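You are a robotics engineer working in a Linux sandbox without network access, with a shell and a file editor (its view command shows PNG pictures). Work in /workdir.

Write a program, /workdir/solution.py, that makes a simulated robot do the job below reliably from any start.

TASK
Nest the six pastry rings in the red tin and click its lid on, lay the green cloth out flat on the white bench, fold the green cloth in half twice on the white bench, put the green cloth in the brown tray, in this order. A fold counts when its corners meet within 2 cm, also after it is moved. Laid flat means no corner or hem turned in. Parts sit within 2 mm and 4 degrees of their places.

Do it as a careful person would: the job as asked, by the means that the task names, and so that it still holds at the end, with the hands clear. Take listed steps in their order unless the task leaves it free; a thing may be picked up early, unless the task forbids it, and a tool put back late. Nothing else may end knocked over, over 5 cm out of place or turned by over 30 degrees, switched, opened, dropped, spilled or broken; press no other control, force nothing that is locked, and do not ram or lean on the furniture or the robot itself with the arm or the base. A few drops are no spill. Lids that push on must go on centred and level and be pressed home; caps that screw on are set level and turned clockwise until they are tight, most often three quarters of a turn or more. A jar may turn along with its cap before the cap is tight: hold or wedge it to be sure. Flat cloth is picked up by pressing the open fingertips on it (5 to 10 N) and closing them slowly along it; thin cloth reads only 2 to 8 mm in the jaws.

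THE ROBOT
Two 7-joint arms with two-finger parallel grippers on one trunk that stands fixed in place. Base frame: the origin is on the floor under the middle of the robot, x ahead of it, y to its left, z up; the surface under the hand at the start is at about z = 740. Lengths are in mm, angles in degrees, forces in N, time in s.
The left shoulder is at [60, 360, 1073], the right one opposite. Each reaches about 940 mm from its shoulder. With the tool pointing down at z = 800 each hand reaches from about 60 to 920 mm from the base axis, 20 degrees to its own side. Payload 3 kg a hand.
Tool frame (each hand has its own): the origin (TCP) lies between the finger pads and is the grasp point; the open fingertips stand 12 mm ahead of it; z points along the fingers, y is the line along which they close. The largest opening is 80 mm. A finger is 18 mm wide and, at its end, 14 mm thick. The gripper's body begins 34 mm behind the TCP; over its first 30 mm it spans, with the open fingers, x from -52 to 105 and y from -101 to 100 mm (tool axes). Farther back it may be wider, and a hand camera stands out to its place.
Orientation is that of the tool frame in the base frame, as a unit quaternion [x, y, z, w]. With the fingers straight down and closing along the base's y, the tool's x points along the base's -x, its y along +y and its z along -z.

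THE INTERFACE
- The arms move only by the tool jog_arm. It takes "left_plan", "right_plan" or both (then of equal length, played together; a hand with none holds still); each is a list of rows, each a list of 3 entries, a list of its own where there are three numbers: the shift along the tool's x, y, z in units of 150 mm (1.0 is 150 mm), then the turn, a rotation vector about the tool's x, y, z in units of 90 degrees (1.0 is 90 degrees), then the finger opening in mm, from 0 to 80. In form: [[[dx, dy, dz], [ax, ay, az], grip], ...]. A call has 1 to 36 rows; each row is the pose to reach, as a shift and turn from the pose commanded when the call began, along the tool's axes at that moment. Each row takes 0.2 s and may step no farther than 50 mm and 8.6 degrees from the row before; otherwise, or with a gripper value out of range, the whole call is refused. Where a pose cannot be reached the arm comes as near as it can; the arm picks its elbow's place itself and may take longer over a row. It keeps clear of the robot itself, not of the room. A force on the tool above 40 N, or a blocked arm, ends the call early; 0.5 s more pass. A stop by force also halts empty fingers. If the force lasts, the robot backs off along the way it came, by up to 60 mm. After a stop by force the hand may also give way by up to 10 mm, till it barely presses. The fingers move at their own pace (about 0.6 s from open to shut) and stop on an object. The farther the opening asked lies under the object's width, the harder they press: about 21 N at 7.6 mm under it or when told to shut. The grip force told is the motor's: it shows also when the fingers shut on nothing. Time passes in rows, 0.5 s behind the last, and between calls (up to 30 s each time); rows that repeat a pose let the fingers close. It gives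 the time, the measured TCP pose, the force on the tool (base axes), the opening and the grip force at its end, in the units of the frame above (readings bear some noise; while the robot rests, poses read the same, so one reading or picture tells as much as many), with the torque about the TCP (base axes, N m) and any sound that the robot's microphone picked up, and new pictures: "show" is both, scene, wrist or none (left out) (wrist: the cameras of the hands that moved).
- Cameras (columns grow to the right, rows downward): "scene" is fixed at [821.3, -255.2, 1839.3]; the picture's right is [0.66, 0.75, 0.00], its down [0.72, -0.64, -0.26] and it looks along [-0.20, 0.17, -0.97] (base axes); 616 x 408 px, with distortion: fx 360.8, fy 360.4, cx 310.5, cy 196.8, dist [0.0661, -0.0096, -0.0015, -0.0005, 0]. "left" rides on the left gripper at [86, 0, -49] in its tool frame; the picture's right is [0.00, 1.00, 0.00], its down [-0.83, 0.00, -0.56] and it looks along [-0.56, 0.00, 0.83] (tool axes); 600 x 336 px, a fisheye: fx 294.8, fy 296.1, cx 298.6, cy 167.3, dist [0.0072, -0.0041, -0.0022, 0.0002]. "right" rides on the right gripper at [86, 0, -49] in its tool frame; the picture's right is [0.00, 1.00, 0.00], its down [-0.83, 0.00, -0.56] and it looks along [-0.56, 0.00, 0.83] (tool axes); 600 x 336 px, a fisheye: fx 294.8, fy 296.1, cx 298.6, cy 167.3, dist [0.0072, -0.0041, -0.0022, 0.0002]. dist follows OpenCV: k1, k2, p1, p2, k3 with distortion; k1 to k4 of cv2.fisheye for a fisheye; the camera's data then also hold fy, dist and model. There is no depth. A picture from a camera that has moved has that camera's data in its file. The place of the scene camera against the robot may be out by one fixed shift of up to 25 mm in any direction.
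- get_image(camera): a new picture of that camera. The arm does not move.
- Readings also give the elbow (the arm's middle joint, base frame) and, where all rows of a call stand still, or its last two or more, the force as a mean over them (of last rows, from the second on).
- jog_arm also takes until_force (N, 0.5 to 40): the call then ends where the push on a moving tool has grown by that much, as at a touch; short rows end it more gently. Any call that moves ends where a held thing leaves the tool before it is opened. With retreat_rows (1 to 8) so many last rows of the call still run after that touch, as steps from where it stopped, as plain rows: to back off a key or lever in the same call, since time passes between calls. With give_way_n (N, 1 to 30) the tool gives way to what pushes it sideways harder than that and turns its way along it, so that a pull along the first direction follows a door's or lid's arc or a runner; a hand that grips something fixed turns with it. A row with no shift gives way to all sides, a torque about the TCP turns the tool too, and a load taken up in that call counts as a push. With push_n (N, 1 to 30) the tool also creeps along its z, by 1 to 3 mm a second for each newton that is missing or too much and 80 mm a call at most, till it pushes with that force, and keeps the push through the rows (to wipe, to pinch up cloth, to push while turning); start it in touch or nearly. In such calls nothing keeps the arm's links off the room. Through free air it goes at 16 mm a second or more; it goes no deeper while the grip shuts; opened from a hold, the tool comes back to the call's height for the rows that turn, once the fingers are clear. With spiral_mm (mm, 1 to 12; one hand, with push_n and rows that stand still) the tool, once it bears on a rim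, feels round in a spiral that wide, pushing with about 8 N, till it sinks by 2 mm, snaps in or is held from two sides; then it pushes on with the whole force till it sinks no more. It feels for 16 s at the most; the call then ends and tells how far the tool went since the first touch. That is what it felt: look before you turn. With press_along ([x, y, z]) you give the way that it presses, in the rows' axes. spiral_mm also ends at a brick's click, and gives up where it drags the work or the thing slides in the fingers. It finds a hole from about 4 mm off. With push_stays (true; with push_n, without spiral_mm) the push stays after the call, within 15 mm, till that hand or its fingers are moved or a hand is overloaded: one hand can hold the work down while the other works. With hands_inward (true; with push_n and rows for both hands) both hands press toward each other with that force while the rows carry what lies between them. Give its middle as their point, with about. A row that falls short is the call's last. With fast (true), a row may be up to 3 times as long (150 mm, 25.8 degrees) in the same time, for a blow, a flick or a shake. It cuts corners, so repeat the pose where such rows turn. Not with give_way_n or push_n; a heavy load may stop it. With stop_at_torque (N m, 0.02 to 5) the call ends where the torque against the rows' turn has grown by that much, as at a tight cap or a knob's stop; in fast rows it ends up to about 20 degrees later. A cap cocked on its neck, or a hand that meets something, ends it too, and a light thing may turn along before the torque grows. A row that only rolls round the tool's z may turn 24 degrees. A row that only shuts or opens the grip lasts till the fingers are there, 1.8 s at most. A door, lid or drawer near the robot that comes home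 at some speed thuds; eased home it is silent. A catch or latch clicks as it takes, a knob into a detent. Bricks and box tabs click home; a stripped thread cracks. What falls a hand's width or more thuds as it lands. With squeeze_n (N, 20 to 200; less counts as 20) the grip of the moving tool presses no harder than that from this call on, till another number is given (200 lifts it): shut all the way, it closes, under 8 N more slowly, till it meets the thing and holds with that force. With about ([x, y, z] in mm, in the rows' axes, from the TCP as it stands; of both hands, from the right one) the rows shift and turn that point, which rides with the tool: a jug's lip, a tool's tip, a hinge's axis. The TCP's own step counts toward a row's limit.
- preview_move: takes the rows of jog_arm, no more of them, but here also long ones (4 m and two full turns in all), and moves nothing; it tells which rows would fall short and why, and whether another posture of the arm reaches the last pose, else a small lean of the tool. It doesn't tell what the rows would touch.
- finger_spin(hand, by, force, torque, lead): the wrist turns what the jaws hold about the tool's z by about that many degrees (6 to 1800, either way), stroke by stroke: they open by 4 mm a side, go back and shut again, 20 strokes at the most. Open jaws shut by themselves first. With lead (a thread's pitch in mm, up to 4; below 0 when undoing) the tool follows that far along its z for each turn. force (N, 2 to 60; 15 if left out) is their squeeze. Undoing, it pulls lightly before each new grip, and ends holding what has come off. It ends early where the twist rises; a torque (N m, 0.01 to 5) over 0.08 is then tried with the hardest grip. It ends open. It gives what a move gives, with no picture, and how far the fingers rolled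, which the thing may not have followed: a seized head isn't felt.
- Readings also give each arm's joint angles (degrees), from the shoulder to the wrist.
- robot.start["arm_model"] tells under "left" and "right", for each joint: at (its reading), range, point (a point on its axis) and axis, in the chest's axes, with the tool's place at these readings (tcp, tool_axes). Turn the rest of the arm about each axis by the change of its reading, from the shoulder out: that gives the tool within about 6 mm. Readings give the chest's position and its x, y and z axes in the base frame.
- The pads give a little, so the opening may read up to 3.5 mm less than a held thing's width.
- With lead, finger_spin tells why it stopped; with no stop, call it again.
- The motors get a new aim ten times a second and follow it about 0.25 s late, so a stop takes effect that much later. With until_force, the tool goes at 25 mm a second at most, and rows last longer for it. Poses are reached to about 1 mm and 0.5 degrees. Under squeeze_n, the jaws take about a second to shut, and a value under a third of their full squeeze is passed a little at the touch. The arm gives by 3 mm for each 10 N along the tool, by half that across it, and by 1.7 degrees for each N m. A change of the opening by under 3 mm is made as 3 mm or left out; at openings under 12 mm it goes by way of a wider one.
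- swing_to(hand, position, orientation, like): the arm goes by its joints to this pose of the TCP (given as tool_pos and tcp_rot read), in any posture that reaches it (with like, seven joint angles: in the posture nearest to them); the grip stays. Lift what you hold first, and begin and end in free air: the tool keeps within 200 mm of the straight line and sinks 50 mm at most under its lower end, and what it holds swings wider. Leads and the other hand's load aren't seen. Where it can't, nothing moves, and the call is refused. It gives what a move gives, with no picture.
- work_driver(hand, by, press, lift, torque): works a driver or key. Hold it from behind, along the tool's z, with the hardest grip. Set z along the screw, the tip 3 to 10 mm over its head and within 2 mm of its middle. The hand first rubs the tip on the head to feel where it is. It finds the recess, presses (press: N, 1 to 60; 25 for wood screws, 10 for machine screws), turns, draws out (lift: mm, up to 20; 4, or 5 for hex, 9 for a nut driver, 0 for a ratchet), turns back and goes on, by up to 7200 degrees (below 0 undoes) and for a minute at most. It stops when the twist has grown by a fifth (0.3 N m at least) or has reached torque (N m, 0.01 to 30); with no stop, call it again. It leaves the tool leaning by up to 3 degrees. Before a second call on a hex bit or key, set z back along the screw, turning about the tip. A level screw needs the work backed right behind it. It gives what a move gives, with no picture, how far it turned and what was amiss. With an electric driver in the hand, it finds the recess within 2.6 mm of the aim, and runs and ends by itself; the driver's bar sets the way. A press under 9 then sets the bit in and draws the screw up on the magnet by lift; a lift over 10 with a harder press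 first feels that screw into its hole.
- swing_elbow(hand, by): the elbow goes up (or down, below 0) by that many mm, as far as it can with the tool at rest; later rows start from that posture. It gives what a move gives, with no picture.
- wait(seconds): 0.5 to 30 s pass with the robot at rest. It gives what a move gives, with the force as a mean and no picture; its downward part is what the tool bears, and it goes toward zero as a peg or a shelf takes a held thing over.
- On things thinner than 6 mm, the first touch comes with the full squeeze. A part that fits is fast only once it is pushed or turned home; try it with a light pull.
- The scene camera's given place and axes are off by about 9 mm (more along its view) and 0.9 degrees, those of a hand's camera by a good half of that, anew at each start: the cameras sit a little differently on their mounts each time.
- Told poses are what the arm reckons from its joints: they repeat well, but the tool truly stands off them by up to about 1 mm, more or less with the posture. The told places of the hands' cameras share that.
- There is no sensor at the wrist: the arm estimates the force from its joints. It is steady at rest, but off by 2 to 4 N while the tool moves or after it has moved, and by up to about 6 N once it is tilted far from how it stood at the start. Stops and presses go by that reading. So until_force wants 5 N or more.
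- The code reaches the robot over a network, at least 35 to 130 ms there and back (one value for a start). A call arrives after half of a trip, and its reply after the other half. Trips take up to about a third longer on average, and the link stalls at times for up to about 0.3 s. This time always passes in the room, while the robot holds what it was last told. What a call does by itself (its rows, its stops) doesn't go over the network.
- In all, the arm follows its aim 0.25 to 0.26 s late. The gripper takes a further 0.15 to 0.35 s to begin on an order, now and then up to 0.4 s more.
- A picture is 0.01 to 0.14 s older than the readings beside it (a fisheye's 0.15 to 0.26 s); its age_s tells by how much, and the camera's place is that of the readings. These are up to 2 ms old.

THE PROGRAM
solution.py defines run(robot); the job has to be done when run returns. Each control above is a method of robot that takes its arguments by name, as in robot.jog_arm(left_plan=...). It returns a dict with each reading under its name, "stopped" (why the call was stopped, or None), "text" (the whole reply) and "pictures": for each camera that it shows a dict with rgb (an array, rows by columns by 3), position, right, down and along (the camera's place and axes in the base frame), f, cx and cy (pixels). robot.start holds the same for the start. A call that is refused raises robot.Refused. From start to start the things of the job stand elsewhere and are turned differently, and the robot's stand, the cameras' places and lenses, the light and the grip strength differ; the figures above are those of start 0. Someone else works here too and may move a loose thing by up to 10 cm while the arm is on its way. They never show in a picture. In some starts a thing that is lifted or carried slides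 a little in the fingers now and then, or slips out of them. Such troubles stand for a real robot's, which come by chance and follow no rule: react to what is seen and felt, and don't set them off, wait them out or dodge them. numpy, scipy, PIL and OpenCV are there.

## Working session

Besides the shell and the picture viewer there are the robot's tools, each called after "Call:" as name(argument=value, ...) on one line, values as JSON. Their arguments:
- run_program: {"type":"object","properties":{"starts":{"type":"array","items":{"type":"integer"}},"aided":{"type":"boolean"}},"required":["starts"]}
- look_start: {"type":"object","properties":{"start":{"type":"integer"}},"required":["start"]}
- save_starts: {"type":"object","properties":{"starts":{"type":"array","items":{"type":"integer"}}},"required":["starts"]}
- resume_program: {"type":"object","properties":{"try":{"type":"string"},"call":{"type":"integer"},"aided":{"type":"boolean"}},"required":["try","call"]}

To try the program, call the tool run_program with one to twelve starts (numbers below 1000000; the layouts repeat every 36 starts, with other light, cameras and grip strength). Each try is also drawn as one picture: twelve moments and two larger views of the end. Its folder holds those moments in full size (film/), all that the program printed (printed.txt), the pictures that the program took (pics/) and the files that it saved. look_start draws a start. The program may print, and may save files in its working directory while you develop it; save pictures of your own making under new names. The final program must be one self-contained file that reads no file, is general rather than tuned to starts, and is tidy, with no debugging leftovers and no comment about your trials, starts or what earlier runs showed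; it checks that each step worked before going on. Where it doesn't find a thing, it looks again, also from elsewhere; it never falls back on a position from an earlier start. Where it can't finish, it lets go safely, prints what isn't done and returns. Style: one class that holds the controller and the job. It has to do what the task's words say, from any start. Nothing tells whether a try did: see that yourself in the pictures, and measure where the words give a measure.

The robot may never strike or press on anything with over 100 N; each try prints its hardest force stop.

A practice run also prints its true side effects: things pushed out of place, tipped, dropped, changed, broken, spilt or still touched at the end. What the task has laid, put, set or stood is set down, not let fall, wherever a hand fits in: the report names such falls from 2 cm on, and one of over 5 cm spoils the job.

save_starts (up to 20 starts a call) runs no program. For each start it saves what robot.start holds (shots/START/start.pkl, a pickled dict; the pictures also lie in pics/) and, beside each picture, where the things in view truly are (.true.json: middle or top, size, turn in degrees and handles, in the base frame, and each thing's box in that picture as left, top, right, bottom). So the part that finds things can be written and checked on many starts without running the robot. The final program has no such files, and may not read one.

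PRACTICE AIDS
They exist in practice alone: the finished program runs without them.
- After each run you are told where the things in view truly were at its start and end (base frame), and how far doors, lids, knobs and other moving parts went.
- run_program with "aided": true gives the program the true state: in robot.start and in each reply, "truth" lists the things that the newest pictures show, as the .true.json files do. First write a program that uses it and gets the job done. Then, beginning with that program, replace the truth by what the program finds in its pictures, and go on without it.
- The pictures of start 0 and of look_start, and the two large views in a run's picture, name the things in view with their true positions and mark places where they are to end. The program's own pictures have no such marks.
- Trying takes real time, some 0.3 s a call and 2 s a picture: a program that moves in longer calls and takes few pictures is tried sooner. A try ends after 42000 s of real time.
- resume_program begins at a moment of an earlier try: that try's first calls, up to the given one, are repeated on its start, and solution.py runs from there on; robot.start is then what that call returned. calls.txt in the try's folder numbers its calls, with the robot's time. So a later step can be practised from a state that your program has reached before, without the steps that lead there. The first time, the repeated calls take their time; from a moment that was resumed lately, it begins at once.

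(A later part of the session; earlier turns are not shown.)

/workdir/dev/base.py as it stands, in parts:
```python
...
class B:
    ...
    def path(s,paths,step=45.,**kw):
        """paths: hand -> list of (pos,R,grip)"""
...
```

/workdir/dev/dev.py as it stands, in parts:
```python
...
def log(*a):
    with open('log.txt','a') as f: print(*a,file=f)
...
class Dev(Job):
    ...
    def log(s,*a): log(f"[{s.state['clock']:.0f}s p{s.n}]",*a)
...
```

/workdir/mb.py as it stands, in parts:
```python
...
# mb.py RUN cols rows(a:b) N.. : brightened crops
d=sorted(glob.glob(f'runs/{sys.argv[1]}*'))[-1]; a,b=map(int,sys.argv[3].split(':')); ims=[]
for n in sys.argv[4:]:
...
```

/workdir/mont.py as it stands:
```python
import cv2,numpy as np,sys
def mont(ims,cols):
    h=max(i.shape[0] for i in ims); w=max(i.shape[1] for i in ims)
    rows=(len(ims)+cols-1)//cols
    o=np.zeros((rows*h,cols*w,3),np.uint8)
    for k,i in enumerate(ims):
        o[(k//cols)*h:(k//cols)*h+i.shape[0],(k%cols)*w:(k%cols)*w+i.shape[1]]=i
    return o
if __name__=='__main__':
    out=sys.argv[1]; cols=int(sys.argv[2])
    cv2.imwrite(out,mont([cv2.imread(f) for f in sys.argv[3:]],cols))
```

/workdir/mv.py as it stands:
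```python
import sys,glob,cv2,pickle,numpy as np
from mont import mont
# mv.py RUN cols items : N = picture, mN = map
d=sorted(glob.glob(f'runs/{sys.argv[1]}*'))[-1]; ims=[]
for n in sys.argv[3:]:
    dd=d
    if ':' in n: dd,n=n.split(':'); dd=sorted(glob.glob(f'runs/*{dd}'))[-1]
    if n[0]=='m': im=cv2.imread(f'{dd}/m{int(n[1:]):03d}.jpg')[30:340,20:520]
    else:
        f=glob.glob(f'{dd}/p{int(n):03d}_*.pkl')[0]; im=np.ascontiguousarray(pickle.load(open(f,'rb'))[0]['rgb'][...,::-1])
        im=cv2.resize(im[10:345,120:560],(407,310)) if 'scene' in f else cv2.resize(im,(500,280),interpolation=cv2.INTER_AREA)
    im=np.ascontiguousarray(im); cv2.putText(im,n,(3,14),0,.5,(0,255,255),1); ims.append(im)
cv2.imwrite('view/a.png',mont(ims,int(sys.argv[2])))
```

Call:
run_program(starts=[1,3,10,15,13,34], aided=true)

```text
start 1: the program ran to its end; ended at 31 s after 19 calls; force stops 0; side effects: none; picture: runs/073_start1/film.png
truly, at the start (base frame, mm): red tin middle [543.0, 410.0, 750.0], turned 8.0 degrees; purple pastry ring middle [760.0, 409.0, 755.0], turned 100.0 degrees; green pastry ring middle [421.0, 362.0, 755.0], turned 22.0 degrees; yellow pastry ring middle [361.0, 105.0, 755.0], turned 134.0 degrees; orange pastry ring middle [459.0, 464.0, 755.0], turned -160.0 degrees; pink pastry ring middle [665.0, 227.0, 755.0], turned -110.0 degrees; teal pastry ring middle [630.0, 283.0, 755.0], turned -17.0 degrees; red tin lid middle [593.0, 184.0, 764.0], turned 89.0 degrees; green cloth middle [646.0, -40.0, 761.0], its own corners [[577.0, 75.0, 741.0], [681.0, 11.0, 741.0], [690.0, -53.0, 761.0], [586.0, -133.0, 741.0]], 22% lying open; white bench top [660.0, -10.0, 740.0], turned -90.0 degrees; shift tray top [520.0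, -410.0, 744.0], turned -90.0 degrees; brown tray middle [520.0, -410.0, 755.0], turned -90.0 degrees
truly, at the end (base frame, mm): red tin middle [543.0, 410.0, 750.0], turned 8.0 degrees; purple pastry ring middle [760.0, 409.0, 755.0], turned 100.0 degrees; green pastry ring middle [421.0, 362.0, 755.0], turned 22.0 degrees; yellow pastry ring middle [361.0, 105.0, 755.0], turned 134.0 degrees; orange pastry ring middle [459.0, 464.0, 755.0], turned -160.0 degrees; pink pastry ring middle [665.0, 227.0, 755.0], turned -110.0 degrees; teal pastry ring middle [630.0, 283.0, 755.0], turned -17.0 degrees; red tin lid middle [593.0, 184.0, 764.0], turned 89.0 degrees; green cloth middle [646.0, -40.0, 761.0], its own corners [[577.0, 75.0, 741.0], [681.0, 11.0, 741.0], [690.0, -53.0, 761.0], [586.0, -133.0, 741.0]], 22% lying open; shift tray top [520.0, -410.0, 744.0], turned -90.0 degrees; brown tray middle [520.0, -410.0, 755.0], turned -90.0 degrees
FAILED the tin is not found

start 3: the program ran to its end; ended at 1535 s after 677 calls; force stops 8, the hardest at 66 N; side effects: none; picture: runs/073_start3/film.png
truly, at the start (base frame, mm): red tin middle [410.0, 461.0, 750.0], turned -104.0 degrees; purple pastry ring middle [531.0, 240.0, 755.0], turned -14.0 degrees; green pastry ring middle [449.0, 291.0, 755.0], turned -79.0 degrees; yellow pastry ring middle [682.0, 118.0, 755.0], turned 57.0 degrees; orange pastry ring middle [556.0, 416.0, 755.0], turned -167.0 degrees; pink pastry ring middle [541.0, 111.0, 755.0], turned -13.0 degrees; teal pastry ring middle [413.0, 180.0, 755.0], turned -114.0 degrees; red tin lid middle [680.0, 442.0, 764.0], turned -102.0 degrees; green cloth middle [624.0, -99.0, 760.0], its own corners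 [[585.0, 38.0, 741.0], [671.0, -35.0, 741.0], [664.0, -166.0, 780.0], [544.0, -212.0, 741.0]], 30% lying open; white bench top [660.0, -60.0, 740.0], turned -90.0 degrees; shift tray top [520.0, -460.0, 744.0], turned -90.0 degrees
truly, at the end (base frame, mm): red tin middle [730.0, 465.0, 750.0], turned -104.0 degrees; red tin lid middle [730.0, 465.0, 774.0], turned -93.0 degrees; green cloth middle [623.0, 35.0, 744.0], its own corners [[790.0, -208.0, 741.0], [538.0, -164.0, 741.0], [445.0, 282.0, 741.0], [786.0, 244.0, 755.0]], 85% lying open; white bench top [660.0, -60.0, 740.0], turned -90.0 degrees; shift tray top [520.0, -460.0, 744.0], turned -90.0 degrees; brown tray middle [520.0, -460.0, 755.0], turned -90.0 degrees
[1316] flat own [[757,271,743],[411,261,752],[416,-227,747],[760,-205,741]] nn 346 all 604 open 0.97 top 755
[1349] failed a corner of the cloth is not where it should be
le "solution.py", line 1818, in g
    try: r=f(s,*a,**k)
           ~^^^^^^^^^^
  File "solution.py", line 1656, in spread
    points = self.see_cloth()
  File "solution.py", line 1923, in see_cloth
    if s.state['clock']>getattr(s,'limit',1500): raise RuntimeError('dev time limit')
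                                                 ^^^^^^^^^^^^^^^^^^^^^^^^^^^^^^^^^^^^
RuntimeError: dev time limit

start 10: the program ran to its end; ended at 1567 s after 706 calls; force stops 0; side effects: none; picture: runs/073_start10/film.png
truly, at the start (base frame, mm): red tin middle [551.0, 470.0, 750.0], turned -122.0 degrees; purple pastry ring middle [628.0, 270.0, 755.0], turned -3.0 degrees; green pastry ring middle [460.0, 323.0, 755.0], turned -12.0 degrees; yellow pastry ring middle [695.0, 429.0, 755.0], turned -149.0 degrees; orange pastry ring middle [437.0, 407.0, 755.0], turned 13.0 degrees; pink pastry ring middle [432.0, 206.0, 755.0], turned -92.0 degrees; teal pastry ring middle [380.0, 103.0, 755.0], turned -109.0 degrees; red tin lid middle [745.0, 139.0, 764.0], turned 72.0 degrees; green cloth middle [676.0, -127.0, 759.0], its own corners [[654.0, 5.0, 741.0], [734.0, -82.0, 741.0], [723.0, -146.0, 759.0], [554.0, -208.0, 743.0]], 24% lying open; white bench top [710.0, -60.0, 740.0], turned -90.0 degrees; shift tray top [570.0, -460.0, 744.0], turned -90.0 degrees
truly, at the end (base frame, mm): red tin middle [730.0, 468.0, 750.0], turned -122.0 degrees; red tin lid middle [730.0, 468.0, 774.0], turned 102.0 degrees; green cloth middle [561.0, -206.0, 758.0], its own corners [[473.0, -238.0, 747.0], [644.0, -104.0, 763.0], [605.0, -108.0, 741.0], [623.0, -132.0, 741.0]], 22% lying open; white bench top [710.0, -60.0, 740.0], turned -90.0 degrees; shift tray top [570.0, -460.0, 744.0], turned -90.0 degrees; brown tray middle [570.0, -460.0, 755.0], turned -90.0 degrees
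[514] flat own [[415,261,748],[767,264,741],[767,-229,742],[417,-229,746]] nn 352 all 605 open 0.98 top 750
[548] failed a corner of the cloth is not where it should be
le "solution.py", line 1818, in g
    try: r=f(s,*a,**k)
           ~^^^^^^^^^^
  File "solution.py", line 1656, in spread
    points = self.see_cloth()
  File "solution.py", line 1923, in see_cloth
    if s.state['clock']>getattr(s,'limit',1500): raise RuntimeError('dev time limit')
                                                 ^^^^^^^^^^^^^^^^^^^^^^^^^^^^^^^^^^^^
RuntimeError: dev time limit

start 15: the program ran to its end; ended at 1527 s after 686 calls; force stops 1, the hardest at 40 N; side effects: none; picture: runs/073_start15/film.png
truly, at the start (base frame, mm): red tin middle [717.0, 61.0, 750.0], turned 152.0 degrees; purple pastry ring middle [536.0, 80.0, 755.0], turned -14.0 degrees; green pastry ring middle [472.0, 219.0, 755.0], turned -96.0 degrees; yellow pastry ring middle [711.0, 278.0, 755.0], turned 52.0 degrees; orange pastry ring middle [563.0, 301.0, 755.0], turned -107.0 degrees; pink pastry ring middle [423.0, -26.0, 755.0], turned -73.0 degrees; teal pastry ring middle [396.0, 114.0, 755.0], turned -160.0 degrees; red tin lid middle [426.0, 412.0, 764.0], turned 113.0 degrees; green cloth middle [608.0, -130.0, 759.0], its own corners [[577.0, 5.0, 741.0], [658.0, -74.0, 741.0], [642.0, -168.0, 766.0], [517.0, -236.0, 741.0]], 25% lying open; white bench top [660.0, -110.0, 740.0], turned -90.0 degrees; shift tray top [520.0, -510.0, 744.0], turned -90.0 degrees; brown tray middle [520.0, -510.0, 755.0], turned -90.0 degrees
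truly, at the end (base frame, mm): red tin middle [730.0, 416.0, 750.0], turned 152.0 degrees; red tin lid middle [730.0, 416.0, 774.0], turned 80.0 degrees; green cloth middle [478.0, 39.0, 746.0], its own corners [[675.0, -48.0, 747.0], [479.0, -210.0, 762.0], [639.0, 99.0, 749.0], [417.0, 309.0, 757.0]], 52% lying open; white bench top [660.0, -110.0, 740.0], turned -90.0 degrees; shift tray top [520.0, -510.0, 744.0], turned -90.0 degrees; brown tray middle [520.0, -510.0, 755.0], turned -90.0 degrees
le "solution.py", line 1818, in g
    try: r=f(s,*a,**k)
           ~^^^^^^^^^^
  File "solution.py", line 1656, in spread
    points = self.see_cloth()
  File "solution.py", line 1923, in see_cloth
    if s.state['clock']>getattr(s,'limit',1500): raise RuntimeError('dev time limit')
                                                 ^^^^^^^^^^^^^^^^^^^^^^^^^^^^^^^^^^^^
RuntimeError: dev time limit

start 13: the program ran to its end; ended at 1521 s after 682 calls; force stops 1, the hardest at 50 N; side effects: none; picture: runs/073_start13/film.png
truly, at the start (base frame, mm): red tin middle [552.0, 267.0, 750.0], turned -86.0 degrees; purple pastry ring middle [359.0, 139.0, 755.0], turned 85.0 degrees; green pastry ring middle [378.0, 453.0, 755.0], turned -133.0 degrees; yellow pastry ring middle [385.0, 217.0, 755.0], turned -120.0 degrees; orange pastry ring middle [421.0, 323.0, 755.0], turned -135.0 degrees; pink pastry ring middle [271.0, 297.0, 755.0], turned -45.0 degrees; teal pastry ring middle [390.0, 37.0, 755.0], turned -25.0 degrees; red tin lid middle [582.0, 120.0, 764.0], turned -158.0 degrees; green cloth middle [523.0, -53.0, 763.0], its own corners [[457.0, 52.0, 741.0], [571.0, 1.0, 741.0], [593.0, -65.0, 772.0], [444.0, -88.0, 796.0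]], 20% lying open; white bench top [610.0, -60.0, 740.0], turned -90.0 degrees; shift tray top [470.0, -460.0, 744.0], turned -90.0 degrees
truly, at the end (base frame, mm): red tin middle [731.0, 469.0, 750.0], turned -86.0 degrees; red tin lid middle [731.0, 469.0, 774.0], turned -145.0 degrees; green cloth middle [619.0, 8.0, 743.0], its own corners [[790.0, 261.0, 746.0], [452.0, 229.0, 754.0], [457.0, -244.0, 753.0], [761.0, -202.0, 741.0]], 93% lying open; white bench top [610.0, -60.0, 740.0], turned -90.0 degrees; brown tray middle [470.0, -460.0, 755.0], turned -90.0 degrees
le "solution.py", line 1818, in g
    try: r=f(s,*a,**k)
           ~^^^^^^^^^^
  File "solution.py", line 1656, in spread
    points = self.see_cloth()
  File "solution.py", line 1923, in see_cloth
    if s.state['clock']>getattr(s,'limit',1500): raise RuntimeError('dev time limit')
                                                 ^^^^^^^^^^^^^^^^^^^^^^^^^^^^^^^^^^^^
RuntimeError: dev time limit

start 34: the program ran to its end; ended at 1542 s after 672 calls; force stops 0; side effects: none; picture: runs/073_start34/film.png
truly, at the start (base frame, mm): red tin middle [855.0, 346.0, 750.0], turned 123.0 degrees; purple pastry ring middle [621.0, 238.0, 755.0], turned -74.0 degrees; green pastry ring middle [529.0, 224.0, 755.0], turned 101.0 degrees; yellow pastry ring middle [667.0, 365.0, 755.0], turned -126.0 degrees; orange pastry ring middle [562.0, 441.0, 755.0], turned 145.0 degrees; pink pastry ring middle [829.0, 188.0, 755.0], turned -25.0 degrees; teal pastry ring middle [760.0, 92.0, 755.0], turned 125.0 degrees; red tin lid middle [624.0, 99.0, 764.0], turned -16.0 degrees; green cloth middle [648.0, -116.0, 761.0], its own corners [[624.0, 10.0, 741.0], [712.0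, -60.0, 741.0], [728.0, -142.0, 752.0], [573.0, -98.0, 741.0]], 22% lying open; white bench top [810.0, -60.0, 740.0], turned -90.0 degrees; shift tray top [670.0, -460.0, 744.0], turned -90.0 degrees; brown tray middle [670.0, -460.0, 755.0], turned -90.0 degrees
truly, at the end (base frame, mm): red tin middle [730.0, 467.0, 750.0], turned 123.0 degrees; red tin lid middle [730.0, 467.0, 774.0], turned 3.0 degrees; green cloth middle [554.0, 56.0, 745.0], its own corners [[489.0, -246.0, 758.0], [704.0, -42.0, 749.0], [503.0, 354.0, 741.0], [716.0, 124.0, 741.0]], 52% lying open; white bench top [810.0, -60.0, 740.0], turned -90.0 degrees; shift tray top [670.0, -460.0, 744.0], turned -90.0 degrees; brown tray middle [670.0, -460.0, 755.0], turned -90.0 degrees
le "solution.py", line 1818, in g
    try: r=f(s,*a,**k)
           ~^^^^^^^^^^
  File "solution.py", line 1656, in spread
    points = self.see_cloth()
  File "solution.py", line 1923, in see_cloth
    if s.state['clock']>getattr(s,'limit',1500): raise RuntimeError('dev time limit')
                                                 ^^^^^^^^^^^^^^^^^^^^^^^^^^^^^^^^^^^^
RuntimeError: dev time limit
```

```bash
cd /workdir; for s in 10 ; do grep -v "^      mid\|^  *corner" runs/073_start$s/log.txt | cut -c1-210 | sed -n '1,75p'; done; tail -n1 runs/073_start*/log.txt | grep END
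```

```text
[258s p42]   ! heard: snap
[261s p42] MOUNT [[-2.2, -0.43, -7.26, 0.24, -0.1, -0.14, 0.26], [3.31, -0.51, 7.36, 0.13, 0.21, -0.07, 0.35]]
[265s p43] find_tray mid [ 569.4 -461. ] ax -0 L [318. 317.] B [247.9 246.8] rough 5 blunt 9 true [570.0, -460.0, 755.0]
[279s p44] slide_tin [729.8 468.2 740. ]
[279s p44] make_room work [600  20] near 373 left 548
[286s p45] cloth_outline area 41 (796,-147 a91 b5) (757,-93 a126 b2) (728,-33 a96 b10) (604,-22 a89 b6) (553,-207 a78 b3)
      own [[654,5,741],[734,-82,741],[723,-146,759],[554,-208,743]] nn 181 all 235 open 0.24 top 817
[289s p46] cloth_outline area 39 (796,-145 a91 b4) (757,-92 a126 b3) (729,-31 a94 b9) (651,-2 a150 b8) (604,-22 a81 b7) (553,-206 a76 b5)
      own [[654,5,741],[734,-82,741],[723,-146,759],[554,-208,743]] nn 181 all 235 open 0.24 top 817
[289s p46] choose_edge none
[300s p46] pinch right [ 586.9 -211.7  754.2  -10.7   -0.3    0. ] Fz 7 gap 4.2
[300s p46] take_anywhere 
[310s p46] trail right 602 gap 4.1
[314s p47] cloth_outline area 79 (482,-447 a100 b4) (652,-457 a75 b3) (671,-173 a122 b2) (635,-99 a79 b4) (524,15 a95 b4) (458,-7 a122 b5)
      own [[635,-101,741],[524,13,749],[592,-256,742],[588,-417,916]] nn 237 all 466 open 0.32 top 941
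[327s p47] pinch left [ 510.1  -16.5  754.3 -114.7    0.1   -0.1] Fz 9 gap 2.4
[342s p47] trail left 602 gap 2.4
[346s p48] cloth_outline area 74 (475,204 a104 b4) (515,94 a48 b23) (691,-14 a78 b5) (645,481 a92 b1) (523,475 a95 b2)
      own [[591,186,756],[570,453,933],[531,83,750],[691,-15,741]] nn 321 all 520 open 0.34 top 933
[359s p48] pinch right [692.5  20.5 754.   88.3  -0.2   0.1] Fz 8 gap 1.9
[366s p48] stretch 599 gaps 2.4 1.9 F [-1.2 -4.1  0. ] [0.6 5.3 1.7]
[374s p48] lay gaps 2.2 1.9 [450.  314.  762.  -89.8   0.    0. ] [ 450.5 -271.6  761.6   90.2   -0.2   -0.2]
[380s p48] lay_by_diagonal right 
[390s p49] cloth_outline area 100 (439,-308 a80 b5) (706,-79 a91 b3) (634,108 a89 b3) (419,289 a102 b1) (381,268 a101 b4)
      own [[635,109,741],[417,293,741],[707,-78,741],[440,-304,748]] nn 350 all 597 open 0.58 top 768
   seam p50 [592.3  67.1] 128 0.110
   seam p51 [592.3  67.1] 128 0.080
   seam p50 [583.5  51.8] 133 0.106
   seam p51 [583.5  51.8] 133 0.077
[403s p51] choose_edge [419.4 288.9] [706.1 -78.9] way 1.0 flaw 13 over 56
[427s p53] pinch left [414.9 254.9 754.1 -99.7   0.2   0.5] Fz 7 gap 2.6 right [672.4 -75.5 754.2 176.3  -0.1   0.1] Fz 8 gap 2.4
[433s p53] stretch 435 gaps 2.7 2.4 F [-0.2 -3.5  1.3] [-1.5  3.7  2.7]
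[441s p53] lay gaps 2.7 2.4 [ 750.7  237.   762.1 -135.1    0.2    0.1] [ 750.6 -192.7  762.3  135.2    0.3    0. ]
[446s p53] lay_by_edge 
[456s p54] cloth_outline area 167 (434,-218 a90 b3) (784,-208 a100 b6) (778,262 a84 b3) (448,270 a91 b2)
      own [[447,272,745],[790,267,741],[789,-217,744],[436,-217,748]] nn 353 all 600 open 0.97 top 752
[457s p55] cloth_outline area 167 (435,-220 a86 b3) (786,-217 a93 b1) (789,261 a75 b6) (448,272 a90 b3)
      own [[447,272,745],[790,267,741],[789,-217,744],[436,-217,748]] nn 353 all 600 open 0.97 top 752
[457s p55] choose_edge [447.8 271.6] [ 435.1 -219.6] way -1.0 flaw 10 over 8
[474s p57] pinch left [470.4 244.8 754.3 -49.3  -0.3   0.2] Fz 4 gap 2.4 right [ 459.4 -192.9  754.1   47.3   -0.    -0.3] Fz 8 gap 2.4
[480s p57] stretch 436 gaps 2.4 2.4 F [ 0.1 -3.8 -0.2] [-0.1  3.1  2.5]
[488s p57] lay gaps 2.4 2.2 [450.  235.8 761.8 -45.3  -0.3  -0. ] [ 449.8 -196.6  760.7   45.     0.2   -0.2]
[508s p57] lay_by_edge 
[514s p58] cloth_outline area 171 (416,-231 a84 b3) (764,-230 a92 b3) (769,263 a84 b4) (417,263 a93 b2)
      own [[415,261,748],[767,264,741],[767,-229,742],[417,-229,746]] nn 352 all 605 open 0.98 top 750
[514s p58] spread 
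[514s p59] MARK flat own [[415,261,748],[767,264,741],[767,-229,742],[417,-229,746]] nn 352 all 605 open 0.98 top 750
[535s p61] pinch left [ 744.7  240.1  754.3 -133.8   -0.3    0. ] Fz 9 gap 2.0 right [441.9 235.9 754.  -44.5   0.3   0. ] Fz 7 gap 2.4
[535s p62]   at [ 744.7  240.1  754.3 -133.8   -0.3    0. ] [441.9 235.9 754.  -44.5   0.3   0. ] gaps 2.0 2.4 own [[437,259,755],[761,264,754],[771,-214,742],[417,-217,746]] nn 354 all 591 open 0.92 top 759
[537s p63]   carry [593.5 223.  812.    0.8 297.8] gaps 2.0 2.4 own [[435,251,814],[758,250,807],[771,-214,742],[417,-216,746]] nn 354 all 581 open 0.91 top 814
[542s p64]   carry [ 507.   270.7 1233.    45.   297.8] gaps 2.0 2.4 own [[379,181,1232],[608,403,1233],[604,377,755],[360,148,772]] nn 335 all 582 open 0.09 top 1233
[548s p65]   carry [747.4  30.3 973.   45.  297.8] gaps 2.0 2.4 own [[623,-60,973],[849,164,968],[623,352,746],[395,85,741]] nn 351 all 514 open 0.66 top 973
[548s p66] fold_first FAILED a corner of the cloth is not where it should be
[548s p66] MARK failed a corner of the cloth is not where it should be
[553s p66] put_down 
[559s p67] cloth_outline area 92 (468,-75 a57 b12) (524,-147 a93 b3) (772,111 a110 b1) (669,311 a89 b2) (383,100 a95 b3)
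      own [[466,-64,748],[695,166,754],[667,311,746],[382,100,741]] nn 184 all 425 open 0.53 top 769
   seam p68 [662.8 293.1] -108 0.014
   seam p69 [662.8 293.1] -108 0.011
   seam p68 [658.5 292.1] -117 0.012
   seam p69 [658.5 292.1] -117 0.014
[574s p69] choose_edge [668.6 311.5] [467.5 -75. ] way -1.0 flaw 27 over 154
[593s p71] pinch left [ 659.6  277.9  754.3 -106.3    0.1   -0.1] Fz 6 gap 2.4 right [501.8 -76.1 755.8  -2.3  -0.3   0.2] Fz 7 gap 3.2
[600s p71] stretch 490 gaps 2.4 3.1 F [-0.2 -1.4 -0.3] [0.3 1.6 2.5]
[608s p71] lay gaps 2.4 3.1 [449.4 264.7 760.8 -45.4  -0.1  -0.1] [ 448.7 -221.2  763.2   44.7    0.1   -0.1]
[614s p71] lay_by_edge 
[620s p72] cloth_outline area 79 (418,-246 a61 b6) (673,-9 a99 b3) (711,111 a87 b3) (440,315 a21 b0)
      own [[416,-246,747],[624,32,744],[435,321,748],[710,111,746]] nn 347 all 567 open 0.46 top 770
   seam p73 [637.5  21.5] -129 0.127
   seam p74 [637.5  21.5] -129 0.107
[630s p74] choose_edge [711.2 111.3] [ 417.9 -245.9] way 1.0 flaw 22 over 46
[650s p76] pinch left [ 678.9  105.3  754.2 -171.9    0.3    0.3] Fz 9 gap 2.4 right [ 437.8 -217.6  754.    54.4   -0.1   -0.1] Fz 10 gap 2.6
[657s p76] stretch 418 gaps 2.4 2.6 F [ 0.4 -3.4 -1.5] [0.8 3.1 3.3]
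[664s p76] lay gaps 2.4 2.6 [ 750.9  223.5  762.  -135.3   -0.3    0.1] [ 750.  -187.9  760.6  135.     0.2    0.3]
[670s p76] lay_by_edge 
[31s p9] END real 31
[1566s p125] END real 5220
[1521s p109] END real 5837
[1526s p101] END real 6564
[1536s p106] END real 5885
[1542s p93] END real 6493
```

```bash
cd /workdir && grep -h "NOT FOUND" runs/073_start*/log.txt; python3 mv.py 073_start10 3 66 m66 65 $(grep "NOT FOUND" runs/073_start3/log.txt | sed 's/.*corner p\([0-9]*\).*/073_start3:\1 073_start3:m\1/')
```

```text
   corner p66 right NOT FOUND near [437.7  95.4]
   corner p98 right NOT FOUND near [440.7  95.7]
```

View /workdir/view/a.png

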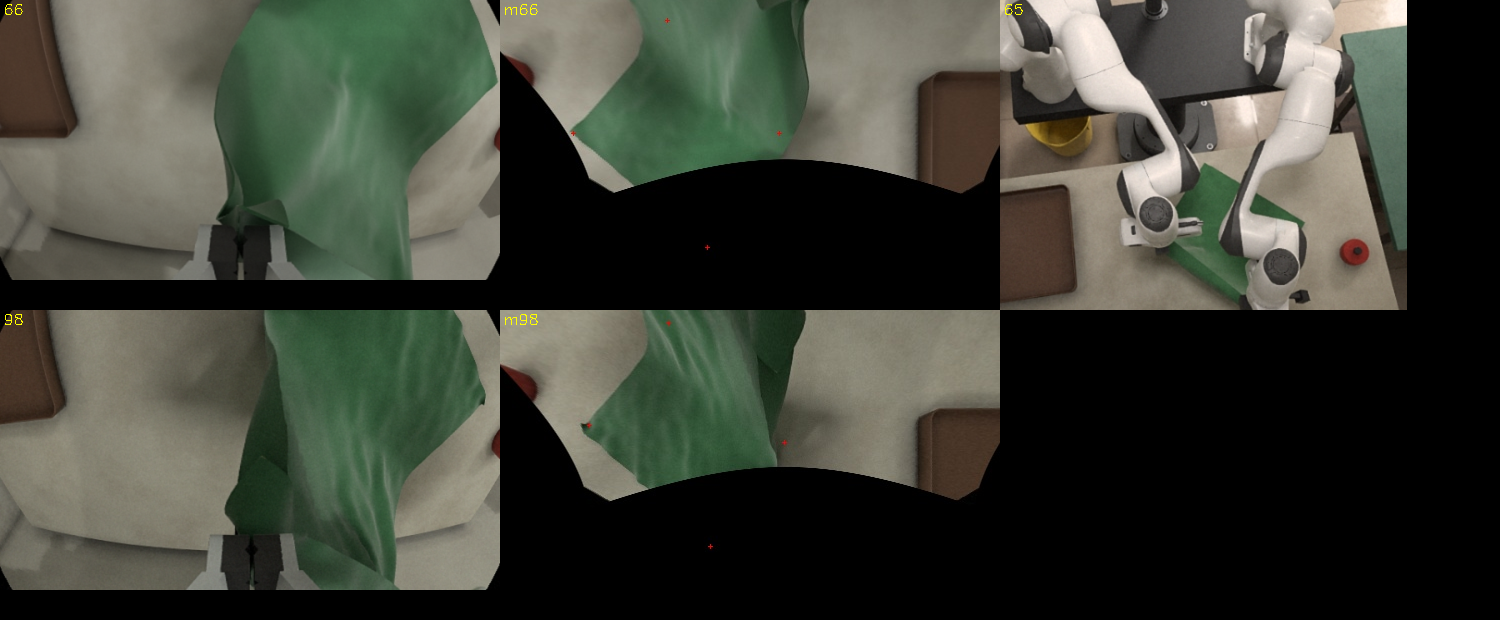

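```bash
cd /workdir && cat > sl.py <<'EOF'
import sys,re,glob
# sl.py RUN [from to] : compact spread log
for d in sorted(glob.glob(f'runs/{sys.argv[1]}*')):
    t0,t1=(int(sys.argv[2]),int(sys.argv[3])) if len(sys.argv)>2 else (0,9999)
    print('==',d); L=open(d+'/log.txt').read().split('\n'); out=[]; t=0; last=''
    for i,l in enumerate(L):
        m=re.match(r'\[(\d+)s p(\d+)\] (.*)',l)
        if not m: continue
        t=int(m[1]); b=m[3]
        if not t0<=t<=t1: continue
        if b.startswith('cloth_outline area'): last=f"p{m[2]} a{b.split()[2]}"
        elif b.startswith('choose_edge'): out.append(f"\n{t} {last} "+('none' if 'none' in b else re.sub(r'\.\d','',b[12:]).replace('  ',' ')))
        elif b.startswith('pinch'): out.append('g'+'/'.join(re.findall(r'gap ([\d.]+)',b)))
        elif b.startswith('stretch') and 'FAILED' not in b: out.append('S'+b.split()[1])
        elif b.startswith('trail') and 'FAILED' not in b: out.append('t'+b.split()[1][0])
        elif 'FAILED' in b: out.append('<'+b.replace('FAILED ','')[:50]+'>')
        elif b.startswith('MARK'): out.append('\n'+b[:150])
        elif b.startswith('  !'): out.append('!'+re.sub(r'.*?(\d+ N|out of reach|heard.{0,12}|fell short|blocked|left the).*',r'\1',b)[:40])
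    print(' '.join(out))
EOF
python3 sl.py 073_start3; python3 sl.py 073_start1[35]; python3 sl.py 073_start10 540 1600
```

```text
== runs/073_start3
!heard: snap 
330 p52 a51 none g7.3 tr g3.6 tl g2.6 S579 
450 p55 a93 none g5.0 tr g3.3 tl g5.0 S588 
559 p60 a71 none !40 N g37.3 !40 N g22.4 !40 N g22.1 g3.3 tl g3.3 tr g2.6 S571 
685 p63 a83 none !left the g8.2 g3.3 tl !40 N g37.6 !40 N g19.8 g3.3 tr g6.9 S530 tl !40 N g30.7 g4.0 S531 tr g6.6 S536 <lay_by_diagonal the cloth is tangled> 
895 p70 a32 none g0.0 <take_anywhere a pinch missed the cloth> 
928 p71 a33 none g0.0 <take_anywhere a pinch missed the cloth> 
963 p72 a33 none g2.0 tr tr g5.9 tl g2.0 S440 tr g3.0 S601 
1144 p77 a95 [446 354] [670 -53. ] way 1 flaw 36 over 90 !66 N g3.0/2.6 g3.0/2.6 S421 
1207 p83 a160 [446 241] [ 446 -252] way -1 flaw 12 over 18 g2.0/2.3 S439 
1259 p87 a168 [423 261] [ 425 -228] way -1 flaw 10 over 2 g2.3/2.3 S437 
MARK flat own [[757,271,743],[411,261,752],[416,-227,747],[760,-205,741]] nn 346 all 604 open 0.97 top 755 g2.3/2.0 <fold_first a corner of the cloth is not where it s> 
MARK failed a corner of the cloth is not where it should be 
1361 p99 a93 none g3.0 tl g3.3 tr g5.0 S589 
1484 p102 a91 [645 120] [ 449 -295. ] way 1 flaw 65 over 94 !59 N g15.5/15.2 g2.3/3.6 S412
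== runs/073_start34
!out of reach !heard: snap 
347 p51 a38 none g7.4 tr g7.0 tl g2.7 S599 
467 p54 a97 [747. 124] [ 479 -262] way 1 flaw 23 over 87 g2.3/3.1 S428 
528 p60 a159 [498 290] [ 511 -203] way -1 flaw 10 over 19 g2.3/7.4 !left the <stretch the cloth slipped> <lay_by_edge the cloth slipped> 
572 p63 a50 none g5.1 tr g7.8 tl g3.1 S585 
679 p66 a78 none g9.4 tl g4.7 tr g3.1 S597 
789 p69 a85 none g3.5 tl g3.1 tr g3.1 S597 
899 p72 a91 none g0.0 <take_anywhere a pinch missed the cloth> 
933 p73 a93 none g2.3 tr tr g11.7 tl tl g5.9 S379 tr g2.3 S454 tl g3.1 S516 <lay_by_diagonal the cloth is tangled> 
1152 p80 a38 none g4.3 tr tr g7.4 tl g5.1 S516 tr g6.6 <stretch the cloth slipped> <lay_by_diagonal the cloth slipped> 
1302 p85 a38 none g6.2 tr g2.7 tl g2.7 S592 
1412 p88 a92 none g6.2 tr tr g5.5 tl g4.7 S586
== runs/073_start13
!heard: snap 
298 p45 a36 none g6.5 tr tr g6.7 tl g2.1 S504 tr g0.0 <lay_by_diagonal a pinch missed the cloth> 
448 p50 a41 none g9.2 tr tr g3.1 tl g6.9 S444 tr g2.5 S509 tl g3.1 S600 
662 p56 a90 [659 78] [ 455 -317] way 1 flaw 22 over 94 g1.9/2.7 !left the <stretch the cloth slipped> <lay_by_edge the cloth slipped> 
710 p61 a32 none g3.4 tr g2.1 tl g2.3 S591 
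818 p65 a80 none g2.7 tr g2.5 tl g3.8 S570 
943 p68 a85 [408 277] [ 657 -133] way 1 flaw 33 over 104 g3.4/0.0 <lay_by_edge a pinch missed the cloth> 
991 p73 a84 [402 274] [ 656 -131] way 1 flaw 37 over 105 !50 N g14.3/13.7 g3.4/1.7 S436 
1048 p79 a143 [479 247] [ 460 -241. ] way -1 flaw 20 over 28 g0.0/2.5 <lay_by_edge a pinch missed the cloth> 
1085 p83 a140 [769 258] [ 736 -217] way 1 flaw 55 over 18 g3.1/2.7 S425 
1140 p87 a151 [473 241] [ 469 -249] way -1 flaw 24 over 9 g1.9/2.3 S438 g2.1 tr g2.5 tl g2.5 S589 
1310 p94 a94 [424. 294] [ 664 -110] way 1 flaw 37 over 102 g2.9/2.1 S441 
1372 p100 a149 [466. 235] [ 475 -260] way -1 flaw 14 over 17 g2.1/2.5 S441 
1422 p103 a154 [739 280] [ 736 -217] way 1 flaw 15 over 22 g2.5/6.5 S446 
1483 p107 a165 [780 271] [ 784 -229] way 1 flaw 16 over 4 g2.7/2.9 S446
== runs/073_start15
!heard: snap 
324 p50 a42 none g7.4 tr tr g7.8 tl g8.6 S502 tr g3.5 S511 tl g3.1 S524 <lay_by_diagonal the cloth is tangled> 
524 p56 a33 none g7.4 tl tl g4.3 tr g2.3 S571 
662 p60 a83 [459 288] [ 659 -108] way 1 flaw 28 over 81 !40 N g30.0/28.1 g8.6/0.0 <lay_by_edge a pinch missed the cloth> 
702 p65 a85 [454 282] [ 664 -100] way 1 flaw 32 over 80 g3.1/2.3 S407 
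751 p71 a136 [774 241] [ 756 -197] way 1 flaw 35 over 11 g3.5/5.5 S397 
811 p75 a140 [776 249] [ 799 -216] way 1 flaw 36 over 4 g3.5/2.7 S417 
872 p79 a142 [772. 259] [ 785 -218] way 1 flaw 24 over 2 g3.5/2.7 S427 g2.3 tr g2.3 tl g3.5 S446 tr g0.0 <lay_by_diagonal a pinch missed the cloth> 
1056 p87 a38 none g3.9 tr tr g4.7 tl g3.9 S445 tr g0.0 <lay_by_diagonal a pinch missed the cloth> 
1211 p92 a33 none g5.5 tr g2.7 tl g2.7 S591 
1316 p95 a82 none !left the g7.0 g1.6 tr tr g2.3 tl tl g2.0 S512 tr g2.0 S527 tl g2.0 S567
== runs/073_start10
<fold_first a corner of the cloth is not where it s> 
MARK failed a corner of the cloth is not where it should be 
574 p67 a92 [668 311] [467 -75. ] way -1 flaw 27 over 154 g2.4/3.2 S490 
630 p72 a79 [711 111] [ 417 -245] way 1 flaw 22 over 46 g2.4/2.6 S418 
682 p78 a160 [789. 252] [ 771 -222] way 1 flaw 48 over 5 g2.4/2.6 S421 
746 p82 a165 [787 257] [ 779 -220] way 1 flaw 33 over 1 g2.2/2.6 S431 
797 p86 a167 [785. 261.] [ 781 -220] way 1 flaw 22 over 1 g2.6/2.6 S431 g2.6 tr g2.9 tl g2.6 S552 
975 p93 a92 none g7.8 !left the <trail the cloth slipped> <lay_by_diagonal the cloth slipped> 
1018 p96 a92 [707 133] [ 426 -202] way 1 flaw 18 over 68 g2.4/7.5 S403 
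1087 p102 a157 [791 244] [ 783 -216] way 1 flaw 22 over 13 g5.1/3.6 S409 
1154 p106 a157 [786 250] [ 780. -212] way 1 flaw 24 over 18 g2.4/3.1 S419 
1203 p110 a154 [788 257] [ 784 -221] way 1 flaw 21 over 13 g2.0/2.9 S433 
1255 p114 a159 [791 260] [ 782 -225] way 1 flaw 30 over 17 g2.0/9.2 S456 g2.6 tl g2.7 tr g7.1 S474 tl g1.7 S538 tr g0.0 <lay_by_diagonal a pinch missed the cloth> 
1493 p123 a45 none g6.5 tr tr g7.1 !left the <trail the cloth slipped> <lay_by_diagonal the cloth slipped>
```

```bash
cd /workdir && cat > mm.py <<'EOF'
import sys,glob,cv2,pickle,numpy as np
from mont import mont
# mm.py RUN cols scale start:N ... : cropped maps with truth corners numbered
sys.path.insert(0,'dev')
ims=[]; sc=float(sys.argv[3])
for it in sys.argv[4:]:
    st,ns=it.split(':')
    for n in ns.split(','):
        d=glob.glob(f'runs/{sys.argv[1]}_start{st}')[0]
        im=cv2.imread(f'{d}/m{int(n):03d}.jpg')[45:320,75:440]
        im=np.clip(im*1.35,0,255).astype(np.uint8)
        im=cv2.resize(im,None,fx=sc,fy=sc,interpolation=cv2.INTER_AREA if sc<1 else cv2.INTER_CUBIC); cv2.putText(im,f'{st}:{n}',(3,14),0,.5,(0,255,255),1); ims.append(im)
cv2.imwrite('view/a.png',mont(ims,int(sys.argv[2])))
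EOF
python3 mm.py 073 4 1 3:55,60,63,77,99,102 34:54,66,69,72,88 13:56,65,68,94 15:60,95 10:49,93,72
```

```text
(no output)
```

View /workdir/view/a.png

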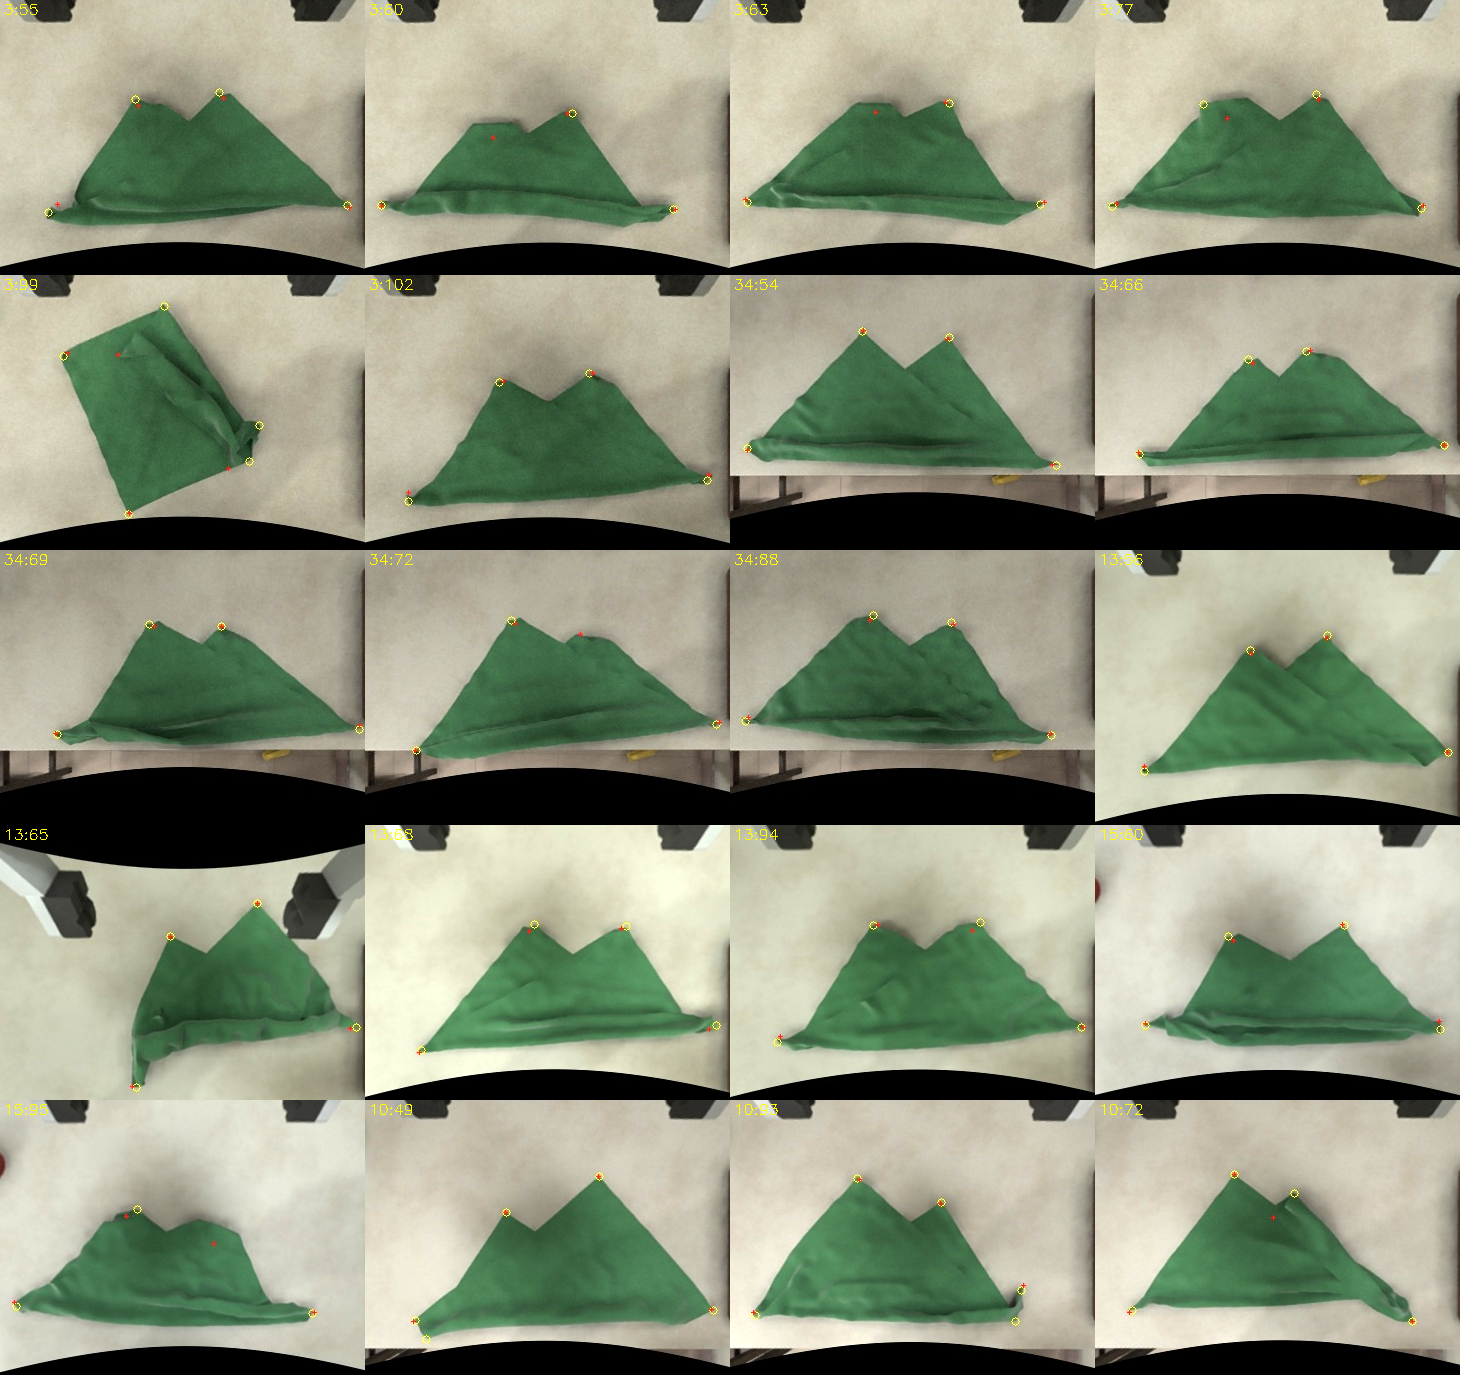

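```bash
cd /workdir && python3 mm.py 073 4 1 10:78,82,86,102,106,110,114,54 15:71,75,79 13:79,83,87,100,103,107 3:83,87 34:60
```

```text
(no output)
```

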